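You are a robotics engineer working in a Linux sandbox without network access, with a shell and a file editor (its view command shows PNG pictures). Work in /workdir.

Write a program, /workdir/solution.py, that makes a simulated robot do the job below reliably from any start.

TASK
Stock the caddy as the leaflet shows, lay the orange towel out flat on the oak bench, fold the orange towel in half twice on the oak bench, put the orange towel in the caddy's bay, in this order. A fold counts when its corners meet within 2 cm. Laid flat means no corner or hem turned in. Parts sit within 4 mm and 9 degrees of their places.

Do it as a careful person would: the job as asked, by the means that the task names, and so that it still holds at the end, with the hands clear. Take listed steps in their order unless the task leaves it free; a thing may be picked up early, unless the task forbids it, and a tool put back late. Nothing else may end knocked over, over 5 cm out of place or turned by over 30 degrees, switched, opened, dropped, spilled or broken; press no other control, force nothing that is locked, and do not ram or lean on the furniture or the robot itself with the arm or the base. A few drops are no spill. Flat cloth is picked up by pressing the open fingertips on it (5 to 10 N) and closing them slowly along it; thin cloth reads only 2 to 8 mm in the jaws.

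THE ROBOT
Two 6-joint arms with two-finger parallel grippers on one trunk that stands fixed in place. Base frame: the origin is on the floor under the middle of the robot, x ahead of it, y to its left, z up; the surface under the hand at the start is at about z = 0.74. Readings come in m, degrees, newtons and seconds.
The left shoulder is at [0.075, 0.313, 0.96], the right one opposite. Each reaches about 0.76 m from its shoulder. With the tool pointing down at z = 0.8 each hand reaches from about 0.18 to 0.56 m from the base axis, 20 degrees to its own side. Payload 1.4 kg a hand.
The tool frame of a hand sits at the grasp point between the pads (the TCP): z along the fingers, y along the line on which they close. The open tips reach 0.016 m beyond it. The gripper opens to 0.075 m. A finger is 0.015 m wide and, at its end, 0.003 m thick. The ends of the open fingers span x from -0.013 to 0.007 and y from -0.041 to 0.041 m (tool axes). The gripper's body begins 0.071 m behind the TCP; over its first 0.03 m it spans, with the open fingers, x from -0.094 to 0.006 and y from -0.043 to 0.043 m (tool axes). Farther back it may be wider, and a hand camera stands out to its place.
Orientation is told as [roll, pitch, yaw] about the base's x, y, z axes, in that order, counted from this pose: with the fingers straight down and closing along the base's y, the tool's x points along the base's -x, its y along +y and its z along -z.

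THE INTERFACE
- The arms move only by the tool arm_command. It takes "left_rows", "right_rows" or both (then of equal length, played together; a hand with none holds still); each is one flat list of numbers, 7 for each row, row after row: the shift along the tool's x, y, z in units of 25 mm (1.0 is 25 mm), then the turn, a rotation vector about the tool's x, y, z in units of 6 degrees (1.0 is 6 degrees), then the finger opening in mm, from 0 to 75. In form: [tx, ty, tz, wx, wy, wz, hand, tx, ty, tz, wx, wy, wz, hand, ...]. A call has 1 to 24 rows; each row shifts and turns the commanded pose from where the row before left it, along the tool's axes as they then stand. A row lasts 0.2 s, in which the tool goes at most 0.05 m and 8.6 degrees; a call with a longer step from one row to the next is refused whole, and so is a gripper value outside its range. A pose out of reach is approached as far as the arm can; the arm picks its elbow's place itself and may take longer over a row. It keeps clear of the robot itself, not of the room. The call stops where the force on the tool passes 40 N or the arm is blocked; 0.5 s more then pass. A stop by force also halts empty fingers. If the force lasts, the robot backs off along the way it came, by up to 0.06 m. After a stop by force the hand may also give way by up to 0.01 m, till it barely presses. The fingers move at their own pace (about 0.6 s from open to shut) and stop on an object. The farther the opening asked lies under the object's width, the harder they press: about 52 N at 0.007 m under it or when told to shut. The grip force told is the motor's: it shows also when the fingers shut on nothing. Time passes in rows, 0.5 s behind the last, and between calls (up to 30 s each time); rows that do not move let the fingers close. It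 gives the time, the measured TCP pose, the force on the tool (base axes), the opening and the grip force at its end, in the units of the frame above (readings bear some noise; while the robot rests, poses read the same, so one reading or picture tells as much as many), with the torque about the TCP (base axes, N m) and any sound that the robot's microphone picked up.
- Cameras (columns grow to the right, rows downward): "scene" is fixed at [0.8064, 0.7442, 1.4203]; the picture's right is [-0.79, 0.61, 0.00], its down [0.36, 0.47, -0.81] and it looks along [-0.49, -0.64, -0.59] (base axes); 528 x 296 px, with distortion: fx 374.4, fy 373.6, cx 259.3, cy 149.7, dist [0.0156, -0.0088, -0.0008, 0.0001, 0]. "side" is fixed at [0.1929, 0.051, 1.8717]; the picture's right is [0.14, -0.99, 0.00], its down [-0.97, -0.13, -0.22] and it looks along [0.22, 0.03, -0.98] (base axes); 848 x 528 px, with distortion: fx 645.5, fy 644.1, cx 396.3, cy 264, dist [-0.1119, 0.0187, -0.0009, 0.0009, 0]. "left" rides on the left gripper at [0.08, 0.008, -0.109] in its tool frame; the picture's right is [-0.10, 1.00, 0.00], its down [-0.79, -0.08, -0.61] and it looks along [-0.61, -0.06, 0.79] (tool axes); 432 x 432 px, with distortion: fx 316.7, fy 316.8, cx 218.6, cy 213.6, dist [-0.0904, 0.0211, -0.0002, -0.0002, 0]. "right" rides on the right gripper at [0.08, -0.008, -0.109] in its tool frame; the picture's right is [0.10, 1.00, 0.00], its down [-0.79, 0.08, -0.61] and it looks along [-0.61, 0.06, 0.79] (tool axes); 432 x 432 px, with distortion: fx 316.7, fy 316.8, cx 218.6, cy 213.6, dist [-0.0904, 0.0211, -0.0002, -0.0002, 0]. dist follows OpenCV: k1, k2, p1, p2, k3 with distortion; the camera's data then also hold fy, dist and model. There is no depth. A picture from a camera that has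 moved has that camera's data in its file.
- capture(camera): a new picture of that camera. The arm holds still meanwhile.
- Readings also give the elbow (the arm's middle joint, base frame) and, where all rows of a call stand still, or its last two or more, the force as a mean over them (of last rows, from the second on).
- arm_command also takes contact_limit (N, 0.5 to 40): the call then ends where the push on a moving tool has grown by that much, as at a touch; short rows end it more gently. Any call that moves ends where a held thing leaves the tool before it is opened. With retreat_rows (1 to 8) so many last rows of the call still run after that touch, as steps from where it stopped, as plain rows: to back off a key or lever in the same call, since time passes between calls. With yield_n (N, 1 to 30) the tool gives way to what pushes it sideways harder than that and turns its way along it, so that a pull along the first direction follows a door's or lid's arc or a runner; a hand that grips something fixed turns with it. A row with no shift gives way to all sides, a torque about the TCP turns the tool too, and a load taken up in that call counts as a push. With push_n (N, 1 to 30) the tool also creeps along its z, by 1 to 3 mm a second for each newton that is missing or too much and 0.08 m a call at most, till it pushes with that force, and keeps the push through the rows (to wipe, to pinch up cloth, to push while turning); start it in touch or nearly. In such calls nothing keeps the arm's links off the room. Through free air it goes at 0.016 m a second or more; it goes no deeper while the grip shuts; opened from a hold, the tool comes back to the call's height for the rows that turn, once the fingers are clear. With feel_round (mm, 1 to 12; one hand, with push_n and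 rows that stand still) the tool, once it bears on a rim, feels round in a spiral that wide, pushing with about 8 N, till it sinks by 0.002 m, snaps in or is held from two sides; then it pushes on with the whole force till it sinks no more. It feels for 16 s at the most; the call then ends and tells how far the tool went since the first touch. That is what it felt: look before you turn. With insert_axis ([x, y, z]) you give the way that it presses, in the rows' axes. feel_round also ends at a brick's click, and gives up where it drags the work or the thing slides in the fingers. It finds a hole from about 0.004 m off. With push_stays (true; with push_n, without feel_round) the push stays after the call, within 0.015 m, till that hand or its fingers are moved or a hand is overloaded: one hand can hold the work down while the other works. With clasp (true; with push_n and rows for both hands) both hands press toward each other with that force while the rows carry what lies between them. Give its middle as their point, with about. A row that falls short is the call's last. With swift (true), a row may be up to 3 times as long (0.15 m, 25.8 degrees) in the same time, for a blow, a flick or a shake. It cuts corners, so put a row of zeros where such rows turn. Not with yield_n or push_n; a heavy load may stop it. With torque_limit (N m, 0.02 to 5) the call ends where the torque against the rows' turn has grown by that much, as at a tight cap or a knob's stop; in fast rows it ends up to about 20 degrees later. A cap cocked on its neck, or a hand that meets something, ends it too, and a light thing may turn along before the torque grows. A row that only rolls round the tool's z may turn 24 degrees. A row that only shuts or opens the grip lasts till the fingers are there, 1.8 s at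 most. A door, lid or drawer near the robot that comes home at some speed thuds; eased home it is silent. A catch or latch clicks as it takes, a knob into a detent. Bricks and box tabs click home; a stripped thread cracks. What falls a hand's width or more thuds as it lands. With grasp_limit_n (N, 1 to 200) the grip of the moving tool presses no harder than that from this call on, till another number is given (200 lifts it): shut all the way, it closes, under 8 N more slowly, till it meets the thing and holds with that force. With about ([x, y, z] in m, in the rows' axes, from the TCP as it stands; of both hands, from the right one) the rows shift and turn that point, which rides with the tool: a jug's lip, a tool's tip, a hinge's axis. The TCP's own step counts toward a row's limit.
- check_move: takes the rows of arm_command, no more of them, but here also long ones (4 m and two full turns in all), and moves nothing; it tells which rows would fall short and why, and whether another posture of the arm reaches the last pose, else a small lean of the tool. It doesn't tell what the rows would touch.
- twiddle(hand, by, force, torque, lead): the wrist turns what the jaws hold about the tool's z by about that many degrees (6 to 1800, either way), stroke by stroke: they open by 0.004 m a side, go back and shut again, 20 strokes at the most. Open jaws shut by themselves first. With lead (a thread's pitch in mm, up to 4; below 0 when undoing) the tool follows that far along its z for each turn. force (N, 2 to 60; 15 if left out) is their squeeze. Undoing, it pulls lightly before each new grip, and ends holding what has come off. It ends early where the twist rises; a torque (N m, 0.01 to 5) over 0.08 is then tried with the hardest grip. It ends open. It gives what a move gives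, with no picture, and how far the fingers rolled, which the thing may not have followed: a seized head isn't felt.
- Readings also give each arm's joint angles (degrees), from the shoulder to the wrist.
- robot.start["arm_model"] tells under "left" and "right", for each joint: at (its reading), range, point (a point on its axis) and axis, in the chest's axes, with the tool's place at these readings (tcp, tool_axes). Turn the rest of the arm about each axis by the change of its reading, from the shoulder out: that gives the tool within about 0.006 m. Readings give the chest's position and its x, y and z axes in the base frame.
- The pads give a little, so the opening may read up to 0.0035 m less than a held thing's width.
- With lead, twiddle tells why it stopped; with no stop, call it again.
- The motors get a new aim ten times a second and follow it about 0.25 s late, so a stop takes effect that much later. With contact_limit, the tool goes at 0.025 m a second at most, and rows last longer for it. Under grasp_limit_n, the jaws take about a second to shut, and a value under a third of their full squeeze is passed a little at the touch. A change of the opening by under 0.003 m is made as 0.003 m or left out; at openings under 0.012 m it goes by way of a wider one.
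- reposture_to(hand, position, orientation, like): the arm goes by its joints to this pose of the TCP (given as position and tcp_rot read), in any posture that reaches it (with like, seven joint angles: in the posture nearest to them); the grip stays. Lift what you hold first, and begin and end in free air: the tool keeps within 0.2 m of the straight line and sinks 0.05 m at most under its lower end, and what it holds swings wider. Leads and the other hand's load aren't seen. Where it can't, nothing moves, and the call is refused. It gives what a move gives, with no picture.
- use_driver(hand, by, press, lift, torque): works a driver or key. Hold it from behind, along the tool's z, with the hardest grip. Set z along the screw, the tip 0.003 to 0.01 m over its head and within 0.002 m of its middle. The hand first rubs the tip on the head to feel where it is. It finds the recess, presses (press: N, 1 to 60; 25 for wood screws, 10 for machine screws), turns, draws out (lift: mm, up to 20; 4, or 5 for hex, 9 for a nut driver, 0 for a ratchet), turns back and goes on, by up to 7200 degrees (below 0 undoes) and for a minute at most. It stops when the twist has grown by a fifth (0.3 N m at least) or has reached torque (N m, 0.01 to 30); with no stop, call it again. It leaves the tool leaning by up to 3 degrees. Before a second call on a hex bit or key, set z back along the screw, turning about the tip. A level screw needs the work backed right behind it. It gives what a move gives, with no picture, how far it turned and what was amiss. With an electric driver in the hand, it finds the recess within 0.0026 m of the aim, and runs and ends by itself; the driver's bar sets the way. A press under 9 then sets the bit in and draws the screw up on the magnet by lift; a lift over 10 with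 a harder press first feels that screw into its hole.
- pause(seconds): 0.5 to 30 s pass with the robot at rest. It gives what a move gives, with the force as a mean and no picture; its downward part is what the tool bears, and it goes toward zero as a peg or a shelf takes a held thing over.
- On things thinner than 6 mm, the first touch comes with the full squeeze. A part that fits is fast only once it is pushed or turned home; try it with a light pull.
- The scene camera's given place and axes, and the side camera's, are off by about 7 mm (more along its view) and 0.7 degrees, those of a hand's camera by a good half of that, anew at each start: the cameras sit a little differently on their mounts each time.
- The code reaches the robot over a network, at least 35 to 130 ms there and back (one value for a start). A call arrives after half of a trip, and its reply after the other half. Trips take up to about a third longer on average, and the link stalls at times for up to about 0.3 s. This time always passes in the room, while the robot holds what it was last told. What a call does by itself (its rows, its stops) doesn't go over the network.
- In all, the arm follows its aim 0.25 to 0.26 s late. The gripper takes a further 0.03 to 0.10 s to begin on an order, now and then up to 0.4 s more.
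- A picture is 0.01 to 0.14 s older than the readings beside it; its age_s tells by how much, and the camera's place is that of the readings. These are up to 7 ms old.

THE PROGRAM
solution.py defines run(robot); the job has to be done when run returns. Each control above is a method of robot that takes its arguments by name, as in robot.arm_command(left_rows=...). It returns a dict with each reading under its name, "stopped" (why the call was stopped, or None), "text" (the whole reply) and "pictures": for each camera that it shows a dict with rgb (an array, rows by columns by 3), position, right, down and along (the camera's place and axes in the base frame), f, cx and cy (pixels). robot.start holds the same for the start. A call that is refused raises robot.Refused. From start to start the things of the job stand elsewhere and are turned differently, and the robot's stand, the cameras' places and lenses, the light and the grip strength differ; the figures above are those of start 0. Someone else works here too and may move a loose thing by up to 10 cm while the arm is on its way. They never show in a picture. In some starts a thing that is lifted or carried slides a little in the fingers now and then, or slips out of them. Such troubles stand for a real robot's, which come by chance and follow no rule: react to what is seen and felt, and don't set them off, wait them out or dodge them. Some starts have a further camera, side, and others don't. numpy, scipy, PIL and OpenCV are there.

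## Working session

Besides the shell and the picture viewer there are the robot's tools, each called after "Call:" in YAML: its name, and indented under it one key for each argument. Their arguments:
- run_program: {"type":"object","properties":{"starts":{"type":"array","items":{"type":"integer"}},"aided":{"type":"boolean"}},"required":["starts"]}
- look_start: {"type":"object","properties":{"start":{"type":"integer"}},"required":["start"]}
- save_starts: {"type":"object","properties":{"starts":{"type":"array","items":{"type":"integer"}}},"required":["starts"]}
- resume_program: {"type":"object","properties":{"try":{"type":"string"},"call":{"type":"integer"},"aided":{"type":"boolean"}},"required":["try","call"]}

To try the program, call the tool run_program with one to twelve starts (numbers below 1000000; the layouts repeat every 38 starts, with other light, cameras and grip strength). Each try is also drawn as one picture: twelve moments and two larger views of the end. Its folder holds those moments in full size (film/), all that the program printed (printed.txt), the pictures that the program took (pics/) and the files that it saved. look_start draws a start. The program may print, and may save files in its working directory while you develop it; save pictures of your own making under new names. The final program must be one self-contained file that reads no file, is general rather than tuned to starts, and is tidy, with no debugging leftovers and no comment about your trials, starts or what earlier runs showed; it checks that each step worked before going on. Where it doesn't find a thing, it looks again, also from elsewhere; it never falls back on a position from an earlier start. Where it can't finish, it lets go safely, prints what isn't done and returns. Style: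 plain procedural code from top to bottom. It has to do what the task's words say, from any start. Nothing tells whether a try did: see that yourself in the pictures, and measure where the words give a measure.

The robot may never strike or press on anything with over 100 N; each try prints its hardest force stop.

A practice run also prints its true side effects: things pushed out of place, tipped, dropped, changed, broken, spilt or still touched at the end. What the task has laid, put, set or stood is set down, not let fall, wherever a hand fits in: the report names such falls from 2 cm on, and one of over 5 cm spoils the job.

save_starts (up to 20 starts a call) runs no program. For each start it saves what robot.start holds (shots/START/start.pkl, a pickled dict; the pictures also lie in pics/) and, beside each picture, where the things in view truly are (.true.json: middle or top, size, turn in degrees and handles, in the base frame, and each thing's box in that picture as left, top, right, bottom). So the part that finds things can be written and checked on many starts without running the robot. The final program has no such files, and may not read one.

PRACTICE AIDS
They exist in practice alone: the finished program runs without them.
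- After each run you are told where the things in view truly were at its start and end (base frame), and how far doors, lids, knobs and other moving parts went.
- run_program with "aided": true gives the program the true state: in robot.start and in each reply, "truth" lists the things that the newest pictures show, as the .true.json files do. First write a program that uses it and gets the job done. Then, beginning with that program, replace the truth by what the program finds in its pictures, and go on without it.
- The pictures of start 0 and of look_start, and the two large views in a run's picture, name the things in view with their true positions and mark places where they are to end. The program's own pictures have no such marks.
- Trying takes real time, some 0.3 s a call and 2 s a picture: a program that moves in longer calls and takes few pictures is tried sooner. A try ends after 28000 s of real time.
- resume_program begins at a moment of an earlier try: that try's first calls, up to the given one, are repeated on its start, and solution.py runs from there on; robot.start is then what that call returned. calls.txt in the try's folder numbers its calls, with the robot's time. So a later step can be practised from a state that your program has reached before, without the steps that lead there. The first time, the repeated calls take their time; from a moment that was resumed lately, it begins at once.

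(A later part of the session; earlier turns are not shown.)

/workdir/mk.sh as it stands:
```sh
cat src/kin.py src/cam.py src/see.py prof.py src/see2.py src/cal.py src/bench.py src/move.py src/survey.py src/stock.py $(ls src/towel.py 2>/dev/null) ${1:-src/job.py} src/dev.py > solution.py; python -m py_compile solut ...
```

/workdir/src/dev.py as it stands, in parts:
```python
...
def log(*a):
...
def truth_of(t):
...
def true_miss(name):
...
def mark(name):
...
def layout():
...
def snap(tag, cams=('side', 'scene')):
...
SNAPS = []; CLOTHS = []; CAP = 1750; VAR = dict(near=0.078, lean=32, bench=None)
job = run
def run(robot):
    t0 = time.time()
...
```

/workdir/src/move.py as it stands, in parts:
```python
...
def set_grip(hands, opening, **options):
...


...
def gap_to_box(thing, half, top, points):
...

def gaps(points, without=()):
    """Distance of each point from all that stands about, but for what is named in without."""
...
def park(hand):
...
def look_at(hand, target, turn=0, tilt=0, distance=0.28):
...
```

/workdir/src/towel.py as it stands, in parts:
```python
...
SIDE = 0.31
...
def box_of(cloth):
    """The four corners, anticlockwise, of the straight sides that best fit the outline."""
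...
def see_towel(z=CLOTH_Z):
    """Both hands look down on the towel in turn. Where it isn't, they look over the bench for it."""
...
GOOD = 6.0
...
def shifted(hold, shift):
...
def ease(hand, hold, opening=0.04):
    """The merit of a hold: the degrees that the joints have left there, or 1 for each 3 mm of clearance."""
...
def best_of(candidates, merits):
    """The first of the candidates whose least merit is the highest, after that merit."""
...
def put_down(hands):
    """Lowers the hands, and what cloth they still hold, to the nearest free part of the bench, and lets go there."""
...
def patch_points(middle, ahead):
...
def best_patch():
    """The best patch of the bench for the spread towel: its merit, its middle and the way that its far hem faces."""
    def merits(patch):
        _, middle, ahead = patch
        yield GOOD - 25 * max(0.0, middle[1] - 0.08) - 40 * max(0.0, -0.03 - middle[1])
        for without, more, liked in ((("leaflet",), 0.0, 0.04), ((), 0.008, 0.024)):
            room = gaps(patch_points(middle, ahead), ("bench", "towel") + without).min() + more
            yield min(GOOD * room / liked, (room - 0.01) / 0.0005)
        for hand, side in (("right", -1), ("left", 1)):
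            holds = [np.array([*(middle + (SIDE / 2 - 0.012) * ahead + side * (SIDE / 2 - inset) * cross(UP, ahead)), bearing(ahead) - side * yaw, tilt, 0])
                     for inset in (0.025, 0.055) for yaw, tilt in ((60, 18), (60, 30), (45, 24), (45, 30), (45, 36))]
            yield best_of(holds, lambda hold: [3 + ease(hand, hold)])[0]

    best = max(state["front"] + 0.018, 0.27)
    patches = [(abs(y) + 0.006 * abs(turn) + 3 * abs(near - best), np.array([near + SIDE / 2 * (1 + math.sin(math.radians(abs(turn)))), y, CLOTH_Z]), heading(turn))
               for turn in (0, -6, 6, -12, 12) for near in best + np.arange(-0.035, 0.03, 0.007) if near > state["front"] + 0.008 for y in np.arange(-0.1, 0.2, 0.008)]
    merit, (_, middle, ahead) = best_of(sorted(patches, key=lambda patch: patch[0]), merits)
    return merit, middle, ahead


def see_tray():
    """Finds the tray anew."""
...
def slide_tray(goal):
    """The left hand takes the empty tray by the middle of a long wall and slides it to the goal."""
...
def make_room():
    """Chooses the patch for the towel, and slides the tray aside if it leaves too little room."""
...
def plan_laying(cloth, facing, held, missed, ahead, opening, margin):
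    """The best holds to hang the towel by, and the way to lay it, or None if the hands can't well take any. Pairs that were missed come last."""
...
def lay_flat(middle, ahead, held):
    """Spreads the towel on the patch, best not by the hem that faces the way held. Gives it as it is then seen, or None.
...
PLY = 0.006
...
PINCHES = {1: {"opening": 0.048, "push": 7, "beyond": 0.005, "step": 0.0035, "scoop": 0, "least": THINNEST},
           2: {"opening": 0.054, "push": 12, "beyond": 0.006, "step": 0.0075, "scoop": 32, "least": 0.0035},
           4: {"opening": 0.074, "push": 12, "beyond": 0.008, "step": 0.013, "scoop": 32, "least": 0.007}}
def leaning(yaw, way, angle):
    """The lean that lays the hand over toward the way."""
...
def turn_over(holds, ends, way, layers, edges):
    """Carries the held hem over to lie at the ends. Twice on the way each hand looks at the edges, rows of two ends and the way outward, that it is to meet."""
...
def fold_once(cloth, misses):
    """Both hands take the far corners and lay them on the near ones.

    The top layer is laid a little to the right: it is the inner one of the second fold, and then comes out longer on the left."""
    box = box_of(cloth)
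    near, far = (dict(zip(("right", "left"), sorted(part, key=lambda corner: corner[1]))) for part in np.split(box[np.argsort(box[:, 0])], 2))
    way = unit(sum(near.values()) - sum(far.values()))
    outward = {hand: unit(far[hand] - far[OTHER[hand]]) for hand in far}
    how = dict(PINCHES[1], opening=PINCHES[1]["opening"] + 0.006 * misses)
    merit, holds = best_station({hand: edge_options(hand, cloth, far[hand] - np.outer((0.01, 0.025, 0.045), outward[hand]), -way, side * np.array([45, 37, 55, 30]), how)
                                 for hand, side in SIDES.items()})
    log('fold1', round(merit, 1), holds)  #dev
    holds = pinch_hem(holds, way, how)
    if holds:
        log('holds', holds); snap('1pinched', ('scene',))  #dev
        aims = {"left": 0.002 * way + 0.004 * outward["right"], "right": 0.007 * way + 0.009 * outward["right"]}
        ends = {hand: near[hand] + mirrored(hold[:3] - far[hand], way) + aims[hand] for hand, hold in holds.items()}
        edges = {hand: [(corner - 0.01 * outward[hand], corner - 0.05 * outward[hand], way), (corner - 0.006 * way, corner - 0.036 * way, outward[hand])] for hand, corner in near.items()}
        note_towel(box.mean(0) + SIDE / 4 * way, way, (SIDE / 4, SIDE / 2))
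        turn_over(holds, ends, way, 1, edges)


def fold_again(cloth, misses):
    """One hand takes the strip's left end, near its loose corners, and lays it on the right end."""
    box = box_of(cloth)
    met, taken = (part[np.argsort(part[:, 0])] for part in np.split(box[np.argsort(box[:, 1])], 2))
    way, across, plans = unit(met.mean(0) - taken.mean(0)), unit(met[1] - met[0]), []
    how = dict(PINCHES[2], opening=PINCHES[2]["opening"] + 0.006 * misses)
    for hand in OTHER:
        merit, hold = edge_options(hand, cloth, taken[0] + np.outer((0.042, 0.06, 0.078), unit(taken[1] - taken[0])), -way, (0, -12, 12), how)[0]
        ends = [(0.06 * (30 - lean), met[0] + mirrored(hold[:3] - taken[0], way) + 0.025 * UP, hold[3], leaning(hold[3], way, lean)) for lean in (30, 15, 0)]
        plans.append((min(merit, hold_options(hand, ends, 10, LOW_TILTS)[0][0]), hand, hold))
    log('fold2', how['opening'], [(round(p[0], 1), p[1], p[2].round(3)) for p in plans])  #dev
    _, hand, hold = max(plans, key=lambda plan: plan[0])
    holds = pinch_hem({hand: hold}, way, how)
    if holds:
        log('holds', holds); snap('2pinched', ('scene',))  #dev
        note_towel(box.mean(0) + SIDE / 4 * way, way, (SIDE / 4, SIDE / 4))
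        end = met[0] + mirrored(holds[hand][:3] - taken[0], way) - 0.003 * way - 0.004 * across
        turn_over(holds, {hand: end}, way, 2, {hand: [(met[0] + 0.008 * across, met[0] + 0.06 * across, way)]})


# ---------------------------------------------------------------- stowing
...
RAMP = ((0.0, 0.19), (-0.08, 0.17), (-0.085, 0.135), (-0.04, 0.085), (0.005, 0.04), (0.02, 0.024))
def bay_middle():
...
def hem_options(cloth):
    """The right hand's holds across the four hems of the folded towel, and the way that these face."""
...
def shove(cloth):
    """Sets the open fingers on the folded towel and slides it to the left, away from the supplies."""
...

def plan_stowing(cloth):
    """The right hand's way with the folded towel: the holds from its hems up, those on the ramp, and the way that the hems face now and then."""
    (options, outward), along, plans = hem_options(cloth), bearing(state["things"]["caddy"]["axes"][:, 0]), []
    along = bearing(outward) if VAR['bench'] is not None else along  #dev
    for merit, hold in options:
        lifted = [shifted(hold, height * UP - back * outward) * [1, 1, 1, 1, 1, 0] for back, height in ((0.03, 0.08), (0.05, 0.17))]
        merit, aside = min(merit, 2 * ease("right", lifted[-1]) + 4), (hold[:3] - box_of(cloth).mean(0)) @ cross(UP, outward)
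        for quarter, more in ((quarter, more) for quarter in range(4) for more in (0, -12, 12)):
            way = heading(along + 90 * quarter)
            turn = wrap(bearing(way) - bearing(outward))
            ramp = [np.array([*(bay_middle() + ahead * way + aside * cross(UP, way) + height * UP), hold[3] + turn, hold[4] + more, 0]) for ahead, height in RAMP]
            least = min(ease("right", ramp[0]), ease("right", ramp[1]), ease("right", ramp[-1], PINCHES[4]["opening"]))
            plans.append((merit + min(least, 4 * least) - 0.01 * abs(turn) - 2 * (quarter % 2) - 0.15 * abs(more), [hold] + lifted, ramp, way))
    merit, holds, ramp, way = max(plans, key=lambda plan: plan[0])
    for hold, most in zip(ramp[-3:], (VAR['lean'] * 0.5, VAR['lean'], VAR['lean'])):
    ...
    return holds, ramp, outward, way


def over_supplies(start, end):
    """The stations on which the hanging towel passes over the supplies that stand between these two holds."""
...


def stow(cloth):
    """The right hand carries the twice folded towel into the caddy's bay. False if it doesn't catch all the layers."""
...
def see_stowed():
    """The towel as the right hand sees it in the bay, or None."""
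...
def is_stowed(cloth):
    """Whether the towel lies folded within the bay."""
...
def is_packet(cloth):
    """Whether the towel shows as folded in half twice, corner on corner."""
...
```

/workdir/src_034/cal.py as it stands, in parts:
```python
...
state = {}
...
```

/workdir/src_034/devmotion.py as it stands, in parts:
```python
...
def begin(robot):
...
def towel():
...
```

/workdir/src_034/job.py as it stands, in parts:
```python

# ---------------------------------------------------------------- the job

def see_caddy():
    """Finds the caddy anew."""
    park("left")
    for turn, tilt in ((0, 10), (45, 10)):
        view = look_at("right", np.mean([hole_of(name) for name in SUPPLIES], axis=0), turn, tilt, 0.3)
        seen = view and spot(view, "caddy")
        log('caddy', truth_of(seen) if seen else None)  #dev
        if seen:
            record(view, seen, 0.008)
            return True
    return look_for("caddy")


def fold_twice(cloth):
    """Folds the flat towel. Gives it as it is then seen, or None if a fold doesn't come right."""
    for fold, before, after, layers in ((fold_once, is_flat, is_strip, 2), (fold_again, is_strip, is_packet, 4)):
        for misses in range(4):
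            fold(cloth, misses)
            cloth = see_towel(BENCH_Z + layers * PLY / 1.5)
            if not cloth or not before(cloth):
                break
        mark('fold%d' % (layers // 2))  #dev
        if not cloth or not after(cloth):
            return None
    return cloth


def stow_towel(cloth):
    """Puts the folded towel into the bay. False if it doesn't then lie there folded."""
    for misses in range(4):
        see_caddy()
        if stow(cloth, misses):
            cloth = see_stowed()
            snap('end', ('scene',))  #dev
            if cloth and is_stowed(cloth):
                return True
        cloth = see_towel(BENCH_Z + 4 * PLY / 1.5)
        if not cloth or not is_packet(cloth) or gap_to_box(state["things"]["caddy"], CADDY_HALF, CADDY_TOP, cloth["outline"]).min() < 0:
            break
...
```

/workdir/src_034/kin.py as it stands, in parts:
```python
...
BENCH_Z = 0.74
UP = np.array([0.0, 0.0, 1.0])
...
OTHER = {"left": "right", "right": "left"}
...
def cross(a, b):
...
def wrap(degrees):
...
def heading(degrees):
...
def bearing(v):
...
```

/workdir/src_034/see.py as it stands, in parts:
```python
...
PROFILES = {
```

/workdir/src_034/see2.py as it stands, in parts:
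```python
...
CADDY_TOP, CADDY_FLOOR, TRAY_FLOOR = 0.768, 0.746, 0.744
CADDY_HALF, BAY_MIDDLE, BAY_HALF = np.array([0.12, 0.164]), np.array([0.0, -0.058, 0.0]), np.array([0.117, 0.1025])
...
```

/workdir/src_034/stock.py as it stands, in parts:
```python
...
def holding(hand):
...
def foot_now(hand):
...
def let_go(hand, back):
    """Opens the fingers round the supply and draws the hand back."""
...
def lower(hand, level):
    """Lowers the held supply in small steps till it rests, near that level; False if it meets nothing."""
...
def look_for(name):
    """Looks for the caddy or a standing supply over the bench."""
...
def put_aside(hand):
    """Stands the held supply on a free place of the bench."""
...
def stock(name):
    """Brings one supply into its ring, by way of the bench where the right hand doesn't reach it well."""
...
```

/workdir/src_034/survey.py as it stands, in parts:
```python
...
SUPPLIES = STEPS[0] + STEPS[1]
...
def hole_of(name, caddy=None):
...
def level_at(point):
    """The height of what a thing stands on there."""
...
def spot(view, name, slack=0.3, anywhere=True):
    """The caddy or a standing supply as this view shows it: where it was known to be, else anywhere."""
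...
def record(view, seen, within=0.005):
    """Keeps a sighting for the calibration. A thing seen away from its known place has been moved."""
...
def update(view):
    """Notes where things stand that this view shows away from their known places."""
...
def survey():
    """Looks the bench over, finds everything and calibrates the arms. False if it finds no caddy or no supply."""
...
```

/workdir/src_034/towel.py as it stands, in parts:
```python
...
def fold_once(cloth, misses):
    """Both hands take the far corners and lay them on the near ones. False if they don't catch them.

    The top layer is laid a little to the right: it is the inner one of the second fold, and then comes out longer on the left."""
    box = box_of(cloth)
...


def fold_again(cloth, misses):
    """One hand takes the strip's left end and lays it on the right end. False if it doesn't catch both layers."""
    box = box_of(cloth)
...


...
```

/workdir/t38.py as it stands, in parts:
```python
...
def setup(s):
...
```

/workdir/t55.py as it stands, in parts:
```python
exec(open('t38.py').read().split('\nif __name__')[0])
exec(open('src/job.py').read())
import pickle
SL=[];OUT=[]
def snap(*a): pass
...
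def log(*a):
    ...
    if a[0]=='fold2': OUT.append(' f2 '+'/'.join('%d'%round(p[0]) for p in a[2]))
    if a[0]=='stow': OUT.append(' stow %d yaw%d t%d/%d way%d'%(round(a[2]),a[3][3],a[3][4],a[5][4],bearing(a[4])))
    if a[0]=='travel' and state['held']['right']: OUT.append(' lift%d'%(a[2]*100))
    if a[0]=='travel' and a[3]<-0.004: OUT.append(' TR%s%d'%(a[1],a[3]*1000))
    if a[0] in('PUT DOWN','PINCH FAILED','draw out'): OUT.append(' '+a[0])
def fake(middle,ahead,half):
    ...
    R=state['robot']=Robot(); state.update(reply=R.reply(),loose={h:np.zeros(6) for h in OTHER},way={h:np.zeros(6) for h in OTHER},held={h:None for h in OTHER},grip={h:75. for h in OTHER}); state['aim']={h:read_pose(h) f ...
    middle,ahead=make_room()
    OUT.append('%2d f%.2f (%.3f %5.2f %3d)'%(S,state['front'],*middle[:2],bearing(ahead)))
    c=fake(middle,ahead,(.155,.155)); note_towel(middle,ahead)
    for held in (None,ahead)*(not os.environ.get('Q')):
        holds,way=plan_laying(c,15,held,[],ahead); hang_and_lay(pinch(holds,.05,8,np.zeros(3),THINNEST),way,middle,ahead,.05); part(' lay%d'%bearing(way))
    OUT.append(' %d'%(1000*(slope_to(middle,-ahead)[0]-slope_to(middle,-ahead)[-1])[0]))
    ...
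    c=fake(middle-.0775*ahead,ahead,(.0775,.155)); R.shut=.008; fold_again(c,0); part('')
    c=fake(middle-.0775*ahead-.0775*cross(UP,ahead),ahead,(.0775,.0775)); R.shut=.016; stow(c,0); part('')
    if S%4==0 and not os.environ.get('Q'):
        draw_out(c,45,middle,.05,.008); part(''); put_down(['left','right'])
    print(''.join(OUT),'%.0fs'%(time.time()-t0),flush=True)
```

```bash
cd /workdir && python - <<'EOF'
def sub(path, old, new, n=1):
    s=open(path).read(); assert s.count(old)==n,(path,old[:60],s.count(old)); open(path,'w').write(s.replace(old,new))
T='src/towel.py'
sub(T,'"""Both hands take the far corners and lay them on the near ones.\n','"""Both hands take the far corners and lay them on the near ones. False if they don\'t catch them.\n')
sub(T,"        turn_over(holds, ends, way, 1, edges)\n","        turn_over(holds, ends, way, 1, edges)\n    return bool(holds)\n")
sub(T,'and lays it on the right end."""','and lays it on the right end. False if it doesn\'t catch both layers."""')
sub(T,"met[0] + 0.06 * across, way)]})\n","met[0] + 0.06 * across, way)]})\n    return bool(holds)\n")
open('src/job.py','w').write('''

# ---------------------------------------------------------------- the job

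def see_caddy():
    """Finds the caddy anew."""
    park("left")
    for turn, tilt in ((0, 10), (45, 10)):
        view = look_at("right", np.mean([hole_of(name) for name in SUPPLIES], axis=0), turn, tilt, 0.3)
        seen = view and spot(view, "caddy")
        log('caddy', truth_of(seen) if seen else None)  #dev
        if seen:
            record(view, seen, 0.008)
            return True
    return look_for("caddy")


def see_layers(layers):
    return see_towel(BENCH_Z + layers * PLY / 1.5)


def fold_twice(cloth):
    """Folds the flat towel. Gives it as it is then seen, or None if a fold doesn't come right."""
    for fold, before, after, layers in ((fold_once, is_flat, is_strip, 1), (fold_again, is_strip, is_packet, 2)):
        for misses in range(4):
            cloth = see_layers(2 * layers if fold(cloth, misses) else layers)
            if not cloth or not before(cloth):
                break
        mark('fold%d' % layers)  #dev
        if not cloth or not after(cloth):
            return None
    return cloth


def stow_towel(cloth):
    """Puts the folded towel into the bay. False if it doesn't then lie there folded."""
    for attempt in range(5):
        see_caddy()
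        if not attempt and hem_options(cloth)[0][0][0] < 2:
            shove(cloth)
        elif stow(cloth):
            cloth = see_stowed()
            snap('end', ('scene',))  #dev
            if cloth and is_stowed(cloth):
                return True
        cloth = see_layers(4)
        if not cloth or not is_packet(cloth) or gap_to_box(state["things"]["caddy"], CADDY_HALF, CADDY_TOP, cloth["outline"]).min() < 0:
            break
    return False


def do_job(undone):
    """Does the steps in their order, and strikes each from the list when it is seen to be done."""
    if not survey():
        return
    log('survey', layout(), {n: truth_of(t) for n, t in state['things'].items() if n in PROFILES or n == 'caddy'}, state.get('front'))  #dev
    for name in SUPPLIES:
        state['busy'] = name  #dev
        if not (stock(name) or not any(holding(hand) for hand in OTHER) and stock(name)):
            return
        log('STOCK', name, True, true_miss(name))  #dev
        del undone[0]
    mark('stocked')  #dev
    set_grip(OTHER, 0.075, grasp_limit_n=200)
    see_caddy()
    middle, ahead = make_room()
    mark('room')  #dev
    for attempt in range(4):
        undone[:] = TOWEL_STEPS
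        cloth = lay_flat(middle, ahead, ahead if attempt else None)
        mark('laid')  #dev
        if not cloth:
            break
        del undone[0]
        cloth = fold_twice(cloth)
        if cloth:
            del undone[0]
            cloth = experiment(cloth)  #dev
            if stow_towel(cloth):
                del undone[0]
                break
        log('ROUND', undone)  #dev
    log('ROUND', undone or None)  #dev
    if "tray home" in state and not (see_tray() and slide_tray(state["tray home"])):
        undone.append("slide the tray back")


def let_go_safely():
    """Sets down what the hands still hold, and takes them away."""
    for hand in OTHER:
        if holding(hand):
            put_aside(hand)
        if holding(hand):
            lower(hand, level_at(foot_now(hand)))
            let_go(hand, UP)
    pinching = [hand for hand in OTHER if not state["held"][hand] and state["grip"][hand] == 0]
    if pinching:
        put_down(pinching)
    for hand in OTHER:
        park(hand)


TOWEL_STEPS = ["lay the towel flat", "fold the towel twice", "put the towel in the bay"]


def run(robot):
    undone = ["stock the %s supply" % name for name in SUPPLIES] + TOWEL_STEPS
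    begin(robot)
    for part in (lambda: do_job(undone), let_go_safely):
        try:
            part()
        except Exception as error:
            log(traceback.format_exc())  #dev
            if isinstance(error, TimeoutError): return  #dev
            print("stopped:", repr(error))
    print("not done: " + ", ".join(undone) if undone else "done")
''')
s=open('src/dev.py').read()
s=s.replace("job = run\n",'''def experiment(cloth):
    for k, test in enumerate(('bench', 'shove', 'bench', None)):
        v = (layout() + (k + 1) // 2) % 4
        VAR.update(near=(0.078, 0.04)[v % 2], lean=(32, 0)[v // 2], bench=None)
        if test is None or state['reply']['time'] > CAP - 250:
            break
        tight = hem_options(cloth)[0][0][0] < 2
        if tight or (test == 'shove' and layout() % 3 == 0 and cloth['middle'][1] < 0):
            log('TEST shove'); shove(cloth)
        elif test == 'bench':
            log('TEST bench', VAR['near'], VAR['lean']); VAR['bench'] = np.array([*box_of(cloth).mean(0)[:2], BENCH_Z]); stow(cloth); VAR['bench'] = None
        else:
            continue
        cloth = see_layers(4); is_packet(cloth)
        if cloth['area'] > 0.33 * SIDE ** 2: break
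    log('TEST real', VAR['near'], VAR['lean'])
    return cloth
job = run
''')
open('src/dev.py','w').write(s)
s=open('t55.py').read()
s=s.replace("plan_laying(c,15,held,[],ahead)","plan_laying(c,15,held,[],ahead,.05,.008)")
s=s.replace("R.shut=.016; stow(c,0); part('')","""R.shut=.016
    m=hem_options(c)[0][0][0]; OUT.append(' hem%.0f'%m)
    if m<2: shove(c); c=fake(c['middle']+[0,.09,0],ahead,(.0775,.0775))
    stow(c); part('')""")
s=s.replace("SL=[];OUT=[]","SL=[];OUT=[];VAR=dict(near=float(os.environ.get('NEAR',.078)),lean=32,bench=None)")
s=s.replace("OUT.append(' stow %d yaw%d t%d/%d way%d'%(round(a[2]),a[3][3],a[3][4],a[5][4],bearing(a[4])))","OUT.append(' stow %d yaw%d t%d/%d l%d way%d'%(round(a[2]),a[3][3],a[3][4],a[5][4],a[5][5],bearing(a[4])))\n    if a[0]=='closed' and a[6]: OUT.append(' sc%d'%a[6])\n    if a[0]=='shove': OUT.append(' SHOVE'+a[1][0])")
s=s.replace("in('PUT DOWN',","in('IN THE WAY','PUT DOWN',")
s=s.replace("    middle,ahead=make_room()\n","    middle,ahead=make_room()\n").replace("OUT.append('%2d f%.2f (%.3f %5.2f %3d)'%(S,state['front'],*middle[:2],bearing(ahead)))","OUT.append('%2d f%.2f (%.3f %5.2f %3d) r%d%s'%(S,state['front'],*middle[:2],bearing(ahead),1000*gaps(patch_points(middle,ahead),('bench','towel','leaflet')).min(),'T'*('tray home' in state)))")
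open('t55.py','w').write(s)
EOF
sh mk.sh; cat t38.py | head -20; grep -n "def holding" -A6 src/stock.py; export OMP_NUM_THREADS=1; (Q=1 python t55.py 0 2 4 6 8 10 12 14 16 18 20 22 24 26 28 30 32 34 36 > /tmp/a.txt 2>&1 &  Q=1 python t55.py 1 3 5 7 9 11 13 15 17 19 21 23 25 27 29 31 33 35 37 > /tmp/b.txt 2>&1; wait); sort -n /tmp/a.txt /tmp/b.txt
```

```text
exec(open('t19.py').read().split("if __name__")[0])
import glob
def setup(s):
    scene(s)
    for r in glob.glob(f'runs/01[3-9]_start{s}'):
        try: state['things']['leaflet']=L(r[5:])['state']['things']['leaflet']
        except Exception: pass
    if 'leaflet' not in state['things']: state['things']['leaflet']=dict(pickle.load(open('leaf.pkl','rb'))[s],name='leaflet')
    if 0: state['things']['leaflet']=dict(name='leaflet',at=np.array([state['front']+.41,0,BENCH_Z]),axes=np.eye(3))
    state['left end']=tt.truth(s)['oak bench']['top'][1]+.58
    for n in SUPPLIES: state['stocked'].append(n)
    place_stocked()
if __name__=='__main__':
  for s in map(int,sys.argv[1:]):
    setup(s); t0=time.time(); del state['things']['towel']
    for shift in np.arange(0,0.13,0.02):
        m,c=best_of(spots_near(np.array([0.4,0,0.74])),lambda c:[room_at(c,heading(0),(.16,.16),0.005)])
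        if m>4: break
        state['things']['tray']['at']=state['things']['tray']['at']+[0,0.02,0]
    holds={'left':np.array([*(c+[0,.14,0]),-90,10]),'right':np.array([*(c-[0,.14,0]),90,10])}
104:def holding(hand):
105-    return state["held"][hand] is not None and width_now(hand) > 0.4 * GRIP_WIDTHS[state["held"][hand]["name"]]
106-
107-
108-def look_closely(hand, name, R):
109-    """Looks at a supply from the side that the axes R come from. Gives it as seen, or forgets it."""
110-    known = state["things"][name]
 0 f0.22 (0.418  0.09   0) r45T 325 f2 4/-84 sc32/4 hem3 stow 7 yaw0 t6/6 l22 way-9 sc32/5 10s
 1 f0.17 (0.397 -0.02   0) r41 282 f2 2/-23 sc32/-22 hem3 stow 9 yaw0 t12/12 l22 way-92 sc32/6 5s
 2 f0.22 (0.425 -0.00   0) r41 312 f2 4/-34 sc32/-13 hem6 stow 12 yaw0 t12/12 l22 way-79 sc32/6 4s
 3 f0.17 (0.390  0.05   0) r42T 274 f2 4/-8 sc32/4 hem6 stow 11 yaw0 t12/12 l12 way-170 sc32/6 7s
 4 f0.32 (0.499  0.12  -6) r47T 323 f2 6/-98 sc32/6 hem6 stow 10 yaw-6 t24/24 l12 way-26 sc32/5 14s
 5 f0.27 (0.434  0.12   0) r50T 321 f2 6/-98 sc32/5 hem6 stow 10 yaw0 t12/12 l22 way-68 sc32/5 9s
 6 f0.17 (0.390  0.16   0) r48T 270 f2 6/-98 sc32/5 hem6 stow 10 yaw0 t12/12 l22 way-114 sc32/5 12s
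 7 f0.22 (0.425  0.00   0) r45 324 f2 4/2 sc32/-12 hem2 SHOVEr stow 12 yaw0 t12/12 l22 way-116 sc32/6 6s
 8 f0.17 (0.425 -0.00   0) r51T 324 f2 4/-34 sc32/-13 hem6 stow 12 yaw0 t12/12 l22 way-95 sc32/6 4s
 9 f0.32 (0.490 -0.00   0) r52T 324 f2 4/4 sc32/3 hem6 stow 9 yaw0 t30/30 l0 way-91 sc32/4 6s
10 f0.32 (0.490  0.01   0) r53T 324 f2 4/2 sc32/4 hem6 stow 10 yaw0 t12/12 l12 way-88 sc32/5 7s
11 f0.17 (0.390  0.08   0) r48T 294 f2 4/-29 sc32/4 hem4 stow 8 yaw0 t-6/-6 l22 way175 sc32/4 8s
12 f0.27 (0.441  0.00   0) r44 324 f2 4/3 sc32/1 hem3 stow 9 yaw0 t12/12 l22 way-90 sc32/6 4s
13 f0.17 (0.390  0.07   0) r54T 274 f2 5/-18 sc32/4 hem6 stow -9 yaw0 t12/24 l22 way-105 sc32/5 8s
14 f0.22 (0.425  0.07   0) r51T 324 f2 5/-5 sc32/4 hem5 stow 10 yaw0 t6/6 l22 way-19 sc32/5 8s
15 f0.22 (0.425  0.04   0) r40T 324 f2 4/0 sc32/4 hem6 stow 12 yaw0 t12/12 l22 way-106 sc32/6 5s
16 f0.22 (0.425 -0.03   0) r40 325 f2 4/4 sc32/-93 hem6 stow 12 yaw0 t12/12 l22 way-103 sc32/6 5s
17 f0.27 (0.441  0.07   0) r47T 317 f2 5/-4 sc32/4 hem6 stow 10 yaw0 t0/0 l12 way5 sc32/5 6s
18 f0.27 (0.441  0.03   0) r38 324 f2 4/2 sc32/4 hem6 stow 9 yaw0 t18/18 l22 way-76 sc32/5 6s
19 f0.22 (0.425 -0.00   0) r49T 324 f2 4/-34 sc32/-13 hem6 stow 10 yaw0 t18/18 l22 way-105 sc32/5 5s
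20 f0.32 (0.499  0.09  -6) r42T 323 f2 5/-98 sc32/6 hem4 stow 9 yaw-6 t12/12 l12 way-13 sc32/5 15s
21 f0.22 (0.425  0.02   0) r43T 325 f2 4/1 sc32/3 hem6 stow 12 yaw0 t12/12 l22 way-81 sc32/6 5s
22 f0.27 (0.448  0.13   0) r46T 325 f2 5/-98 sc32/5 hem6 stow 11 yaw0 t12/12 l22 way-1 sc32/5 8s
23 f0.22 (0.425 -0.00   0) r45T 324 f2 4/-34 sc32/-13 hem6 stow 6 yaw0 t36/36 l0 way-102 sc32/1 6s
24 f0.22 (0.406  0.08   6) r41T 323 f2 4/-8 sc32/4 hem1 SHOVEr stow 11 yaw6 t12/12 l22 way-1 sc32/5 9s
25 f0.22 (0.425 -0.00   0) r50T 325 f2 4/-34 sc32/-13 hem2 stow 8 yaw0 t6/6 l22 way175 sc32/5 6s
26 f0.22 (0.425 -0.00   0) r52T 322 f2 4/-34 sc32/-13 hem6 stow 12 yaw0 t12/12 l22 way-88 sc32/6 5s
27 f0.27 (0.441  0.01   0) r43T 324 f2 4/2 sc32/1 hem3 stow 8 yaw0 t12/12 l22 way-90 sc32/6 5s
28 f0.17 (0.455  0.01   6) r39 323 f2 4/3 sc32/3 hem4 stow 8 yaw6 t12/12 l22 way-167 sc32/6 4s
29 f0.22 (0.425 -0.00   0) r54T 324 f2 4/-34 sc32/-13 hem6 stow 12 yaw0 t12/12 l22 way-92 sc32/6 5s
30 f0.17 (0.404 -0.00   0) r45T 294 f2 4/1 sc32/-15 hem6 stow 3 yaw0 t-12/-12 l0 way-19 sc32/-17 7s
31 f0.17 (0.418  0.01   0) r41 324 f2 4/1 sc32/2 hem6 stow 11 yaw0 t6/6 l12 way-9 sc32/5 3s
32 f0.27 (0.441  0.05   0) r45T 324 f2 5/0 sc32/4 hem6 stow 12 yaw0 t12/12 l22 way-103 sc32/6 5s
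33 f0.27 (0.441  0.04   0) r46T 324 f2 5/0 sc32/4 hem6 stow 10 yaw0 t12/12 l22 way-99 sc32/6 4s
34 f0.27 (0.455  0.12   0) r49T 324 f2 5/-98 sc32/6 hem6 stow 11 yaw0 t12/12 l12 way-12 sc32/5 10s
35 f0.27 (0.466  0.19 -12) r36T 317 f2 5/-98 sc32/6 hem6 stow 7 yaw-12 t42/42 l22 way-4 sc32/4 10s
36 f0.22 (0.425 -0.00   0) r49T 324 f2 4/-34 sc32/-13 hem6 stow 12 yaw0 t12/12 l12 way-87 sc32/6 4s
37 f0.32 (0.490 -0.00   0) r54T 324 f2 4/4 sc32/3 hem6 stow 9 yaw0 t30/30 l0 way-73 sc32/-6 6s
```

```bash
cd /workdir && export OMP_NUM_THREADS=1; Q=1 V=1 python t55.py 1 2 16 13 30 37 2>&1 | cut -c1-200
```

```text
     sc32 -22.3 {'l': [0.276, -0.172, 0.825, 0.0, 16.0, 0.0]}
 1 f0.17 (0.397 -0.02   0) r41 282 f2 2/-23 sc32/-22 hem3 stow 9 yaw0 t12/12 l22 way-92 sc32/6 4s
     sc32 -13.2 {'l': [0.283, -0.162, 0.824, 0.0, 16.0, 0.0]}
 2 f0.22 (0.425 -0.00   0) r41 312 f2 4/-34 sc32/-13 hem6 stow 12 yaw0 t12/12 l22 way-79 sc32/6 3s
     sc32 -93.0 {'l': [0.297, -0.185, 0.824, 28.0, 7.0, 0.0]}
16 f0.22 (0.425 -0.03   0) r40 325 f2 4/4 sc32/-93 hem6 stow 12 yaw0 t12/12 l22 way-103 sc32/6 5s
13 f0.17 (0.390  0.07   0) r54T 274 f2 5/-18 sc32/4 hem6 stow -9 yaw0 t12/24 l22 way-105 sc32/5 5s
     sc32 -15.3 {'l': [0.274, -0.159, 0.825, 0.0, 7.0, 0.0]}
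     sc32 -17.1 {'r': [0.392, -0.524, 0.83, 70.029, -11.0, 0.0]}
30 f0.17 (0.404 -0.00   0) r45T 294 f2 4/1 sc32/-15 hem6 stow 3 yaw0 t-12/-12 l0 way-19 sc32/-17 4s
     sc32 -6.5 {'r': [0.576, -0.527, 0.83, 17.0, 34.0, 0.0]}
37 f0.32 (0.490 -0.00   0) r54T 324 f2 4/4 sc32/3 hem6 stow 9 yaw0 t30/30 l0 way-73 sc32/-6 3s
```

```bash
cd /workdir && python - <<'EOF'
def sub(path, old, new, n=1):
    s=open(path).read(); assert s.count(old)==n,(path,old[:60],s.count(old)); open(path,'w').write(s.replace(old,new))
T='src/towel.py'
sub(T,"40 * max(0.0, -0.03 - middle[1])","40 * max(0.0, 0.035 - middle[1])")
sub(T,"patches = [(abs(y) + ","patches = [(abs(y - 0.05) + ")
EOF
sh mk.sh; export OMP_NUM_THREADS=1; (python t55.py 0 2 4 6 8 10 12 14 16 18 20 22 24 26 28 30 32 34 36 > /tmp/a.txt 2>&1 &  python t55.py 1 3 5 7 9 11 13 15 17 19 21 23 25 27 29 31 33 35 37 > /tmp/b.txt 2>&1; wait); sort -n /tmp/a.txt /tmp/b.txt
```

```text
 0 f0.22 (0.418  0.09   0) r45T lay0/1 lay-180/3 325 f1 4/4 f2 4/-84 sc32/4 hem3 stow 7 yaw0 t6/6 l22 way-9 sc32/5 draw out/-16 PUT DOWN 31s
 1 f0.17 (0.390  0.05   0) r45T lay0/3 lay-180/5 274 f1 1/5 f2 4/-8 sc32/4 hem6 stow 12 yaw0 t12/12 l22 way-92 sc32/6 22s
 2 f0.22 (0.425  0.05   0) r45T lay0/4 lay-180/4 318 f1 3/5 f2 5/0 sc32/4 hem6 stow 12 yaw0 t12/12 l22 way-79 sc32/6 14s
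 3 f0.17 (0.390  0.05   0) r42T lay0/3 lay-180/5 274 f1 2/5 f2 4/-8 sc32/4 hem6 stow 11 yaw0 t12/12 l12 way-170 sc32/6 20s
 4 f0.32 (0.499  0.12  -6) r47T lay-6/6 lay174/3 323 f1 2/4 f2 6/-98 sc32/6 hem6 stow 10 yaw-6 t24/24 l12 way-26 sc32/5 draw out/5 PUT DOWN 35s
 5 f0.27 (0.434  0.12   0) r50T lay0/2 lay-180/4 321 f1 3/5 f2 6/-98 sc32/5 hem6 stow 10 yaw0 t12/12 l22 way-68 sc32/5 23s
 6 f0.17 (0.390  0.16   0) r48T lay0/-9 lay-180/5 270 f1 -1/4 f2 6/-98 sc32/5 hem6 stow 10 yaw0 t12/12 l22 way-114 sc32/5 28s
 7 f0.22 (0.425  0.05   0) r53T lay0/5 lay-180/5 324 f1 6/5 f2 5/0 sc32/4 hem6 stow 12 yaw0 t12/12 l22 way-116 sc32/6 21s
 8 f0.17 (0.425  0.05   0) r45T lay0/5 lay-180/5 325 f1 6/6 f2 5/0 sc32/4 hem6 stow 12 yaw0 t12/12 l22 way-95 sc32/6 draw out/5 PUT DOWN 28s
 9 f0.32 (0.490  0.05   0) r46T lay0/6 lay-180/4 324 f1 4/5 f2 4/1 sc32/4 hem6 stow 9 yaw0 t30/30 l0 way-91 sc32/4 13s
10 f0.32 (0.490  0.05   0) r53T lay0/6 lay-180/4 324 f1 4/4 f2 4/1 sc32/4 hem6 stow 10 yaw0 t12/12 l12 way-88 sc32/5 14s
11 f0.17 (0.390  0.08   0) r48T lay0/0 lay-180/4 294 f1 2/4 f2 4/-29 sc32/4 hem4 stow 8 yaw0 t-6/-6 l22 way175 sc32/4 23s
12 f0.27 (0.441  0.04   0) r41 lay0/5 lay-180/5 324 f1 5/6 f2 4/1 sc32/4 hem6 stow 12 yaw0 t12/12 l22 way-90 sc32/6 draw out/4 PUT DOWN 23s
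13 f0.17 (0.390  0.07   0) r54T lay0/3 lay-180/5 274 f1 2/5 f2 5/-18 sc32/4 hem6 stow -9 yaw0 t12/24 l22 way-105 sc32/5 23s
14 f0.22 (0.425  0.07   0) r51T lay0/3 lay-180/5 324 f1 4/5 f2 5/-5 sc32/4 hem5 stow 10 yaw0 t6/6 l22 way-19 sc32/5 22s
15 f0.22 (0.425  0.05   0) r48T lay0/5 lay-180/5 324 f1 6/6 f2 5/0 sc32/4 hem6 stow 12 yaw0 t12/12 l22 way-106 sc32/6 15s
16 f0.22 (0.425  0.05   0) r50T lay0/5 lay-180/5 324 f1 6/6 f2 5/0 sc32/4 hem6 stow 12 yaw0 t12/12 l22 way-103 sc32/6 draw out/5 PUT DOWN 27s
17 f0.27 (0.441  0.07   0) r47T lay0/3 lay-180/5 317 f1 4/5 f2 5/-4 sc32/4 hem6 stow 10 yaw0 t0/0 l12 way5 sc32/5 21s
18 f0.27 (0.441  0.03   0) r38 TRr-5 lay0/3 lay-180/5 324 f1 3/5 f2 4/2 sc32/4 hem6 stow 9 yaw0 t18/18 l22 way-76 sc32/5 22s
19 f0.22 (0.425  0.05   0) r53T lay0/5 lay-180/5 324 f1 6/6 f2 5/0 sc32/4 hem6 stow 10 yaw0 t18/18 l22 way-105 sc32/5 22s
20 f0.32 (0.499  0.09  -6) r42T lay-6/5 lay174/4 323 f1 -1/3 f2 5/-98 sc32/6 hem4 stow 9 yaw-6 t12/12 l12 way-13 sc32/5 draw out/5 PUT DOWN 31s
21 f0.22 (0.425  0.05   0) r46T lay0/4 lay-180/5 324 f1 5/6 f2 5/0 sc32/4 hem6 stow 12 yaw0 t12/12 l22 way-81 sc32/6 14s
22 f0.27 (0.448  0.13   0) r46T lay0/2 lay-180/4 325 f1 2/4 f2 5/-98 sc32/5 hem6 stow 11 yaw0 t12/12 l22 way-1 sc32/5 27s
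23 f0.22 (0.425  0.05   0) r49T lay0/5 lay-180/5 324 f1 6/6 f2 5/0 sc32/4 hem6 stow 6 yaw0 t36/36 l0 way-102 sc32/1 21s
24 f0.22 (0.406  0.08   6) r41T lay6/3 lay-174/4 323 f1 3/5 f2 4/-8 sc32/4 hem1 SHOVEr stow 11 yaw6 t12/12 l22 way-1 sc32/5 draw out/5 PUT DOWN 30s
25 f0.22 (0.425  0.05   0) r44T lay0/5 lay-180/5 325 f1 6/5 f2 5/0 sc32/4 hem6 stow 11 yaw0 t12/12 l22 way175 sc32/6 23s
26 f0.22 (0.425  0.05   0) r46T lay0/5 lay-180/5 324 f1 6/6 f2 5/0 sc32/4 hem6 stow 12 yaw0 t12/12 l22 way-88 sc32/6 13s
27 f0.27 (0.441  0.05   0) r51T lay0/5 lay-180/5 324 f1 5/5 f2 5/0 sc32/4 hem6 stow 12 yaw0 t12/12 l22 way-90 sc32/6 18s
28 f0.17 (0.425  0.05   0) r46T lay0/5 lay-180/5 324 f1 6/6 f2 5/0 sc32/4 hem6 stow 11 yaw0 t12/12 l22 way-167 sc32/6 draw out/5 PUT DOWN 25s
29 f0.22 (0.425  0.05   0) r48T lay0/5 lay-180/5 324 f1 6/6 f2 5/0 sc32/4 hem6 stow 12 yaw0 t12/12 l22 way-92 sc32/6 22s
30 f0.17 (0.404  0.05   0) r49T lay0/3 lay-180/5 294 f1 1/6 f2 4/-4 sc32/4 hem6 stow 2 yaw0 t0/-12 l0 way-19 sc32/-16 21s
31 f0.17 (0.425  0.05   0) r51T lay0/5 lay-180/5 324 f1 5/6 f2 5/0 sc32/4 hem6 stow 11 yaw0 t6/6 l12 way-9 sc32/5 21s
32 f0.27 (0.441  0.05   0) r45T lay0/5 lay-180/5 324 f1 5/5 f2 5/0 sc32/4 hem6 stow 12 yaw0 t12/12 l22 way-103 sc32/6 draw out/5 PUT DOWN 23s
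33 f0.27 (0.441  0.05   0) r48T lay0/5 lay-180/5 324 f1 3/5 f2 5/0 sc32/4 hem6 stow 10 yaw0 t12/12 l22 way-99 sc32/6 18s
34 f0.27 (0.455  0.12   0) r49T lay0/3 lay-180/4 324 f1 3/4 f2 5/-98 sc32/6 hem6 stow 11 yaw0 t12/12 l12 way-12 sc32/5 23s
35 f0.27 (0.466  0.19 -12) r36T lay-12/2 lay168/3 317 f1 -1/1 f2 5/-98 sc32/6 hem6 stow 7 yaw-12 t42/42 l22 way-4 sc32/4 27s
36 f0.22 (0.425  0.05   0) r53T lay0/5 lay-180/5 324 f1 6/6 f2 5/0 sc32/4 hem6 stow 12 yaw0 t12/12 l12 way-87 sc32/6 draw out/5 PUT DOWN 25s
37 f0.32 (0.490  0.05   0) r48T lay0/6 lay-180/4 324 f1 4/5 f2 4/1 sc32/4 hem6 stow 9 yaw0 t30/30 l0 way-73 sc32/-6 19s
```

```bash
cd /workdir && export OMP_NUM_THREADS=1; cat > /tmp/p.py <<'EOF'
src=open('t55.py').read()
exec(src.split('for S in map(int')[0])
for S in (13,30,37,23,9):
    setup(S); c=state['things']['caddy']; along=bearing(c['axes'][:,0]); print(S,bay_middle().round(3),round(along),{n:hole_of(n)[:2].round(2).tolist() for n in ('red','blue','green','yellow')})
    for q in range(4):
        way=heading(along+90*q); turn=wrap(bearing(way)+90)
        print('  ',q,round(turn),[(t,[round(ease('right',np.array([*(bay_middle()+a*way+h*UP),turn,t,0]),o)) for (a,h),o in zip((RAMP[0],RAMP[1],RAMP[-1]),(.04,.04,.074))]) for t in (-12,0,12,24,36,48)])
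EOF
python /tmp/p.py
```

```text
13 [ 0.58  -0.383  0.746] 75 {'red': [0.39, -0.36], 'blue': [0.37, -0.42], 'green': [0.43, -0.41], 'yellow': [0.42, -0.25]}
   0 165 [(-12, [-60, -64, -58]), (0, [-60, -64, -58]), (12, [-61, -64, -59]), (24, [-62, -65, -60]), (36, [-63, -65, -61]), (48, [-64, -66, -62])]
   1 -105 [(-12, [-23, -23, 5]), (0, [-23, -23, 6]), (12, [-23, -23, 6]), (24, [-23, -23, 6]), (36, [-23, -23, -9]), (48, [-28, -23, -23])]
   2 -15 [(-12, [-23, -23, -23]), (0, [-23, -23, -23]), (12, [-23, -23, 4]), (24, [5, -1, 0]), (36, [6, 6, -4]), (48, [6, 6, -8])]
   3 75 [(-12, [-23, 2, -23]), (0, [-23, 5, -23]), (12, [-23, 6, -23]), (24, [-23, 6, -23]), (36, [-23, 6, -23]), (48, [-23, 4, -23])]
30 [ 0.345 -0.51   0.746] -20 {'red': [0.39, -0.32], 'blue': [0.33, -0.3], 'green': [0.33, -0.36], 'yellow': [0.5, -0.36]}
   0 70 [(-12, [1, 6, -1]), (0, [-8, 1, -10]), (12, [-16, -7, -18]), (24, [-23, -14, -25]), (36, [-8, -15, -30]), (48, [-18, -26, -17])]
   1 160 [(-12, [-46, -32, -49]), (0, [-48, -35, -51]), (12, [-51, -39, -54]), (24, [-53, -43, -56]), (36, [-56, -48, -58]), (48, [-59, -54, -60])]
   2 -110 [(-12, [-16, -24, -14]), (0, [-8, -17, -8]), (12, [-2, -11, -2]), (24, [5, -4, 0]), (36, [6, 2, -4]), (48, [6, 6, -8])]
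   3 -20 [(-12, [-7, 0, -12]), (0, [2, 6, -9]), (12, [4, 6, -7]), (24, [6, 6, -5]), (36, [6, 6, -2]), (48, [6, 6, 1])]
37 [ 0.56  -0.48   0.746] 17 {'red': [0.48, -0.3], 'blue': [0.42, -0.32], 'green': [0.46, -0.37], 'yellow': [0.59, -0.27]}
   0 107 [(-12, [-6, -12, -5]), (0, [-23, -15, -8]), (12, [-23, -19, -23]), (24, [-29, -31, -23]), (36, [-36, -39, -24]), (48, [-45, -47, -32])]
   1 -163 [(-12, [-24, -23, -26]), (0, [-27, -23, -28]), (12, [-30, -24, -32]), (24, [-34, -28, -36]), (36, [-41, -36, -41]), (48, [-50, -46, -46])]
   2 -73 [(-12, [-23, -23, -23]), (0, [-23, -23, -23]), (12, [-23, -23, 4]), (24, [-23, -23, 0]), (36, [6, -23, -4]), (48, [6, -23, -8])]
   3 17 [(-12, [-23, -23, -23]), (0, [-23, -23, -23]), (12, [-23, -4, -23]), (24, [-23, 6, 6]), (36, [6, 6, 4]), (48, [6, 6, 3])]
23 [ 0.416 -0.495  0.746] -12 {'red': [0.43, -0.3], 'blue': [0.37, -0.29], 'green': [0.38, -0.35], 'yellow': [0.55, -0.33]}
   0 78 [(-12, [6, 6, 0]), (0, [-4, 2, -5]), (12, [-12, -7, -14]), (24, [-19, -14, -21]), (36, [-14, -13, -26]), (48, [-28, -23, -16])]
   1 168 [(-12, [-46, -34, -49]), (0, [-48, -37, -51]), (12, [-50, -40, -53]), (24, [-53, -44, -55]), (36, [-55, -48, -57]), (48, [-58, -53, -60])]
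   2 -102 [(-12, [-11, -23, -10]), (0, [-2, -23, -2]), (12, [4, -4, 4]), (24, [6, 5, 0]), (36, [6, 6, -4]), (48, [6, 6, -8])]
   3 -12 [(-12, [-26, -14, -3]), (0, [1, 6, -1]), (12, [6, 6, 0]), (24, [6, 6, 2]), (36, [6, 6, 3]), (48, [6, 6, 3])]
9 [ 0.553 -0.483  0.746] -1 {'red': [0.53, -0.29], 'blue': [0.47, -0.29], 'green': [0.49, -0.35], 'yellow': [0.65, -0.29]}
   0 89 [(-12, [-23, 6, 0]), (0, [-23, 0, -12]), (12, [-23, -9, -23]), (24, [-24, -13, -23]), (36, [-29, -33, -23]), (48, [-37, -40, -23])]
   1 179 [(-12, [-44, -36, -47]), (0, [-46, -37, -48]), (12, [-48, -40, -50]), (24, [-50, -43, -52]), (36, [-53, -47, -55]), (48, [-56, -51, -57])]
   2 -91 [(-12, [-23, -23, -23]), (0, [-23, -23, -3]), (12, [-23, -23, 6]), (24, [-23, -23, 0]), (36, [-23, -23, -4]), (48, [-8, -23, -8])]
   3 -1 [(-12, [-23, -23, -23]), (0, [-23, -23, -23]), (12, [-23, -23, -6]), (24, [2, 6, 6]), (36, [6, 6, 6]), (48, [6, 6, 3])]
```

```bash
cd /workdir && python - <<'EOF'
T='src/towel.py'
s=open(T).read()
a=s.index('def plan_stowing('); b=s.index('def over_supplies(')
s=s[:a]+'''def ramp_into_bay(hold, turn, way, aside):
    """The holds on the ramp, after their merit. Each keeps the tilt with which the towel was taken as far as the arm's reach lets it."""
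    merits, ramp = [], []
    for ahead, height in RAMP:
        steps = [np.array([*(bay_middle() + ahead * way + aside * cross(UP, way) + height * UP), hold[3] + turn, hold[4] + more, 0]) for more in (0, 6, -6, 12, -12, 21, 30)]
        merit, step = best_of(steps, lambda step: [min(GOOD, merit + 2, 4 * merit + 2) - (0.06 + 0.003 / height) * abs(step[4] - hold[4])
                                                   for merit in [ease("right", step, PINCHES[4]["opening"] if height < 0.03 else 0.04)]])
        merits.append(merit)
        ramp.append(step)
    return min(merits), ramp


def plan_stowing(cloth):
    """The right hand's way with the folded towel: the holds from its hems up, those on the ramp, and the way that the hems face now and then."""
    (options, outward), along, plans = hem_options(cloth), bearing(state["things"]["caddy"]["axes"][:, 0]), []
    along = bearing(outward) if VAR['bench'] is not None else along  #dev
    for merit, hold in options:
        lifted = [shifted(hold, height * UP - back * outward) * [1, 1, 1, 1, 1, 0] for back, height in ((0.03, 0.08), (0.05, 0.17))]
        merit, aside = min(merit, 2 * ease("right", lifted[-1]) + 4), (hold[:3] - box_of(cloth).mean(0)) @ cross(UP, outward)
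        for quarter in range(4):
            way = heading(along + 90 * quarter)
            turn = wrap(bearing(way) - bearing(outward))
            if abs(turn) < 120 and merit + GOOD > max((plan[0] for plan in plans), default=-math.inf):
                least, ramp = ramp_into_bay(hold, turn, way, aside)
                plans.append((merit + least - 0.01 * abs(turn) - 2 * (quarter % 2), [hold] + lifted, ramp, way))
    merit, holds, ramp, way = max(plans, key=lambda plan: plan[0])
    for hold, most in zip(ramp[-3:], (VAR['lean'] * 0.5, VAR['lean'], VAR['lean'])):
        hold[5] = next((lean for part in (1, 0.7, 0.4) for lean in [leaning(hold[3], way, part * most)] if ease("right", np.append(hold[:5], lean)) > 2), 0)
    log('stow', VAR['near'], round(merit, 1), holds[0].round(3), way.round(2), ramp[-1].round(3), [step[4] for step in ramp])  #dev
    return holds, ramp, outward, way


'''+s[b:]
open(T,'w').write(s)
s=open('t55.py').read()
s=s.replace("bearing(a[4])))","bearing(a[4]))+str([int(t) for t in a[6]]))")
open('t55.py','w').write(s)
EOF
sh mk.sh; export OMP_NUM_THREADS=1; (Q=1 python t55.py 0 3 6 9 11 13 18 23 25 > /tmp/a.txt 2>&1 &  Q=1 NEAR=.04 python t55.py 7 9 13 28 30 31 35 36 37 > /tmp/b.txt 2>&1; wait); cat /tmp/a.txt /tmp/b.txt | sed 's/.*f2/f2/' | paste <(cat /tmp/a.txt /tmp/b.txt | cut -c1-3) -
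```

```text
 0 	f2 4/-84 sc32/4 hem3 stow 7 yaw0 t6/6 l22 way-9[6, 6, 6, 6, 6, 6] sc32/5 8s
 3 	f2 4/-8 sc32/4 hem6 stow 11 yaw0 t12/12 l12 way-170[12, 12, 12, 12, 12, 12] sc32/6 4s
 6 	f2 6/-98 sc32/5 hem6 stow 12 yaw0 t12/12 l22 way-114[12, 12, 12, 12, 12, 12] sc32/5 11s
 9 	f2 4/1 sc32/4 hem6 stow 9 yaw0 t30/30 l0 way-91[30, 30, 30, 30, 30, 30] sc32/4 7s
11 	f2 4/-29 sc32/4 hem4 stow 8 yaw0 t-6/-6 l22 way175[-6, -6, -6, -6, -6, -6] sc32/4 7s
13 	f2 5/-18 sc32/4 hem6 stow 11 yaw0 t18/18 l22 way-105[30, 30, 24, 18, 18, 18] sc32/5 7s
18 	f2 4/2 sc32/4 hem6 stow 10 yaw0 t18/18 l22 way-76[18, 18, 18, 18, 18, 18] sc32/5 4s
23 	f2 5/0 sc32/4 hem6 stow 10 yaw0 t18/18 l22 way167[18, 24, 24, 18, 18, 18] sc32/6 4s
25 	f2 5/0 sc32/4 hem6 stow 11 yaw0 t12/12 l22 way175[12, 12, 12, 12, 12, 12] sc32/6 3s
 7 	f2 5/0 sc32/4 hem6 stow 12 yaw0 t6/6 l22 way-116[6, 6, 6, 6, 6, 6] sc32/5 5s
 9 	f2 4/1 sc32/4 hem6 stow 10 yaw0 t18/18 l0 way-91[18, 18, 18, 18, 18, 18] sc32/4 4s
13 	f2 5/-18 sc32/4 hem5 stow 10 yaw0 t18/18 l22 way-105[30, 30, 24, 18, 18, 18] sc32/5 6s
28 	f2 5/0 sc32/4 hem6 stow 11 yaw0 t12/12 l22 way-167[12, 12, 12, 12, 12, 12] sc32/6 4s
30 	f2 4/-4 sc32/4 hem6 stow 9 yaw0 t6/6 l22 way160[6, 18, 27, 12, 6, 6] sc32/5 8s
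31 	f2 5/0 sc32/4 hem6 stow 10 yaw0 t-6/-6 l12 way-9[-6, -6, -6, -6, -6, -6] sc32/5 6s
35 	f2 5/-98 sc32/6 hem6 stow -6 yaw167 t-12/-12 l-12 way-4[-12, -12, -12, -12, -12, -12] sc32/-17 11s
36 	f2 5/0 sc32/4 hem6 stow 12 yaw0 t12/12 l12 way-87[12, 12, 12, 12, 12, 12] sc32/6 3s
37 	f2 4/1 sc32/4 hem6 stow 9 yaw0 t18/18 l0 way-73[24, 18, 18, 18, 18, 18] sc32/-15 4s
```

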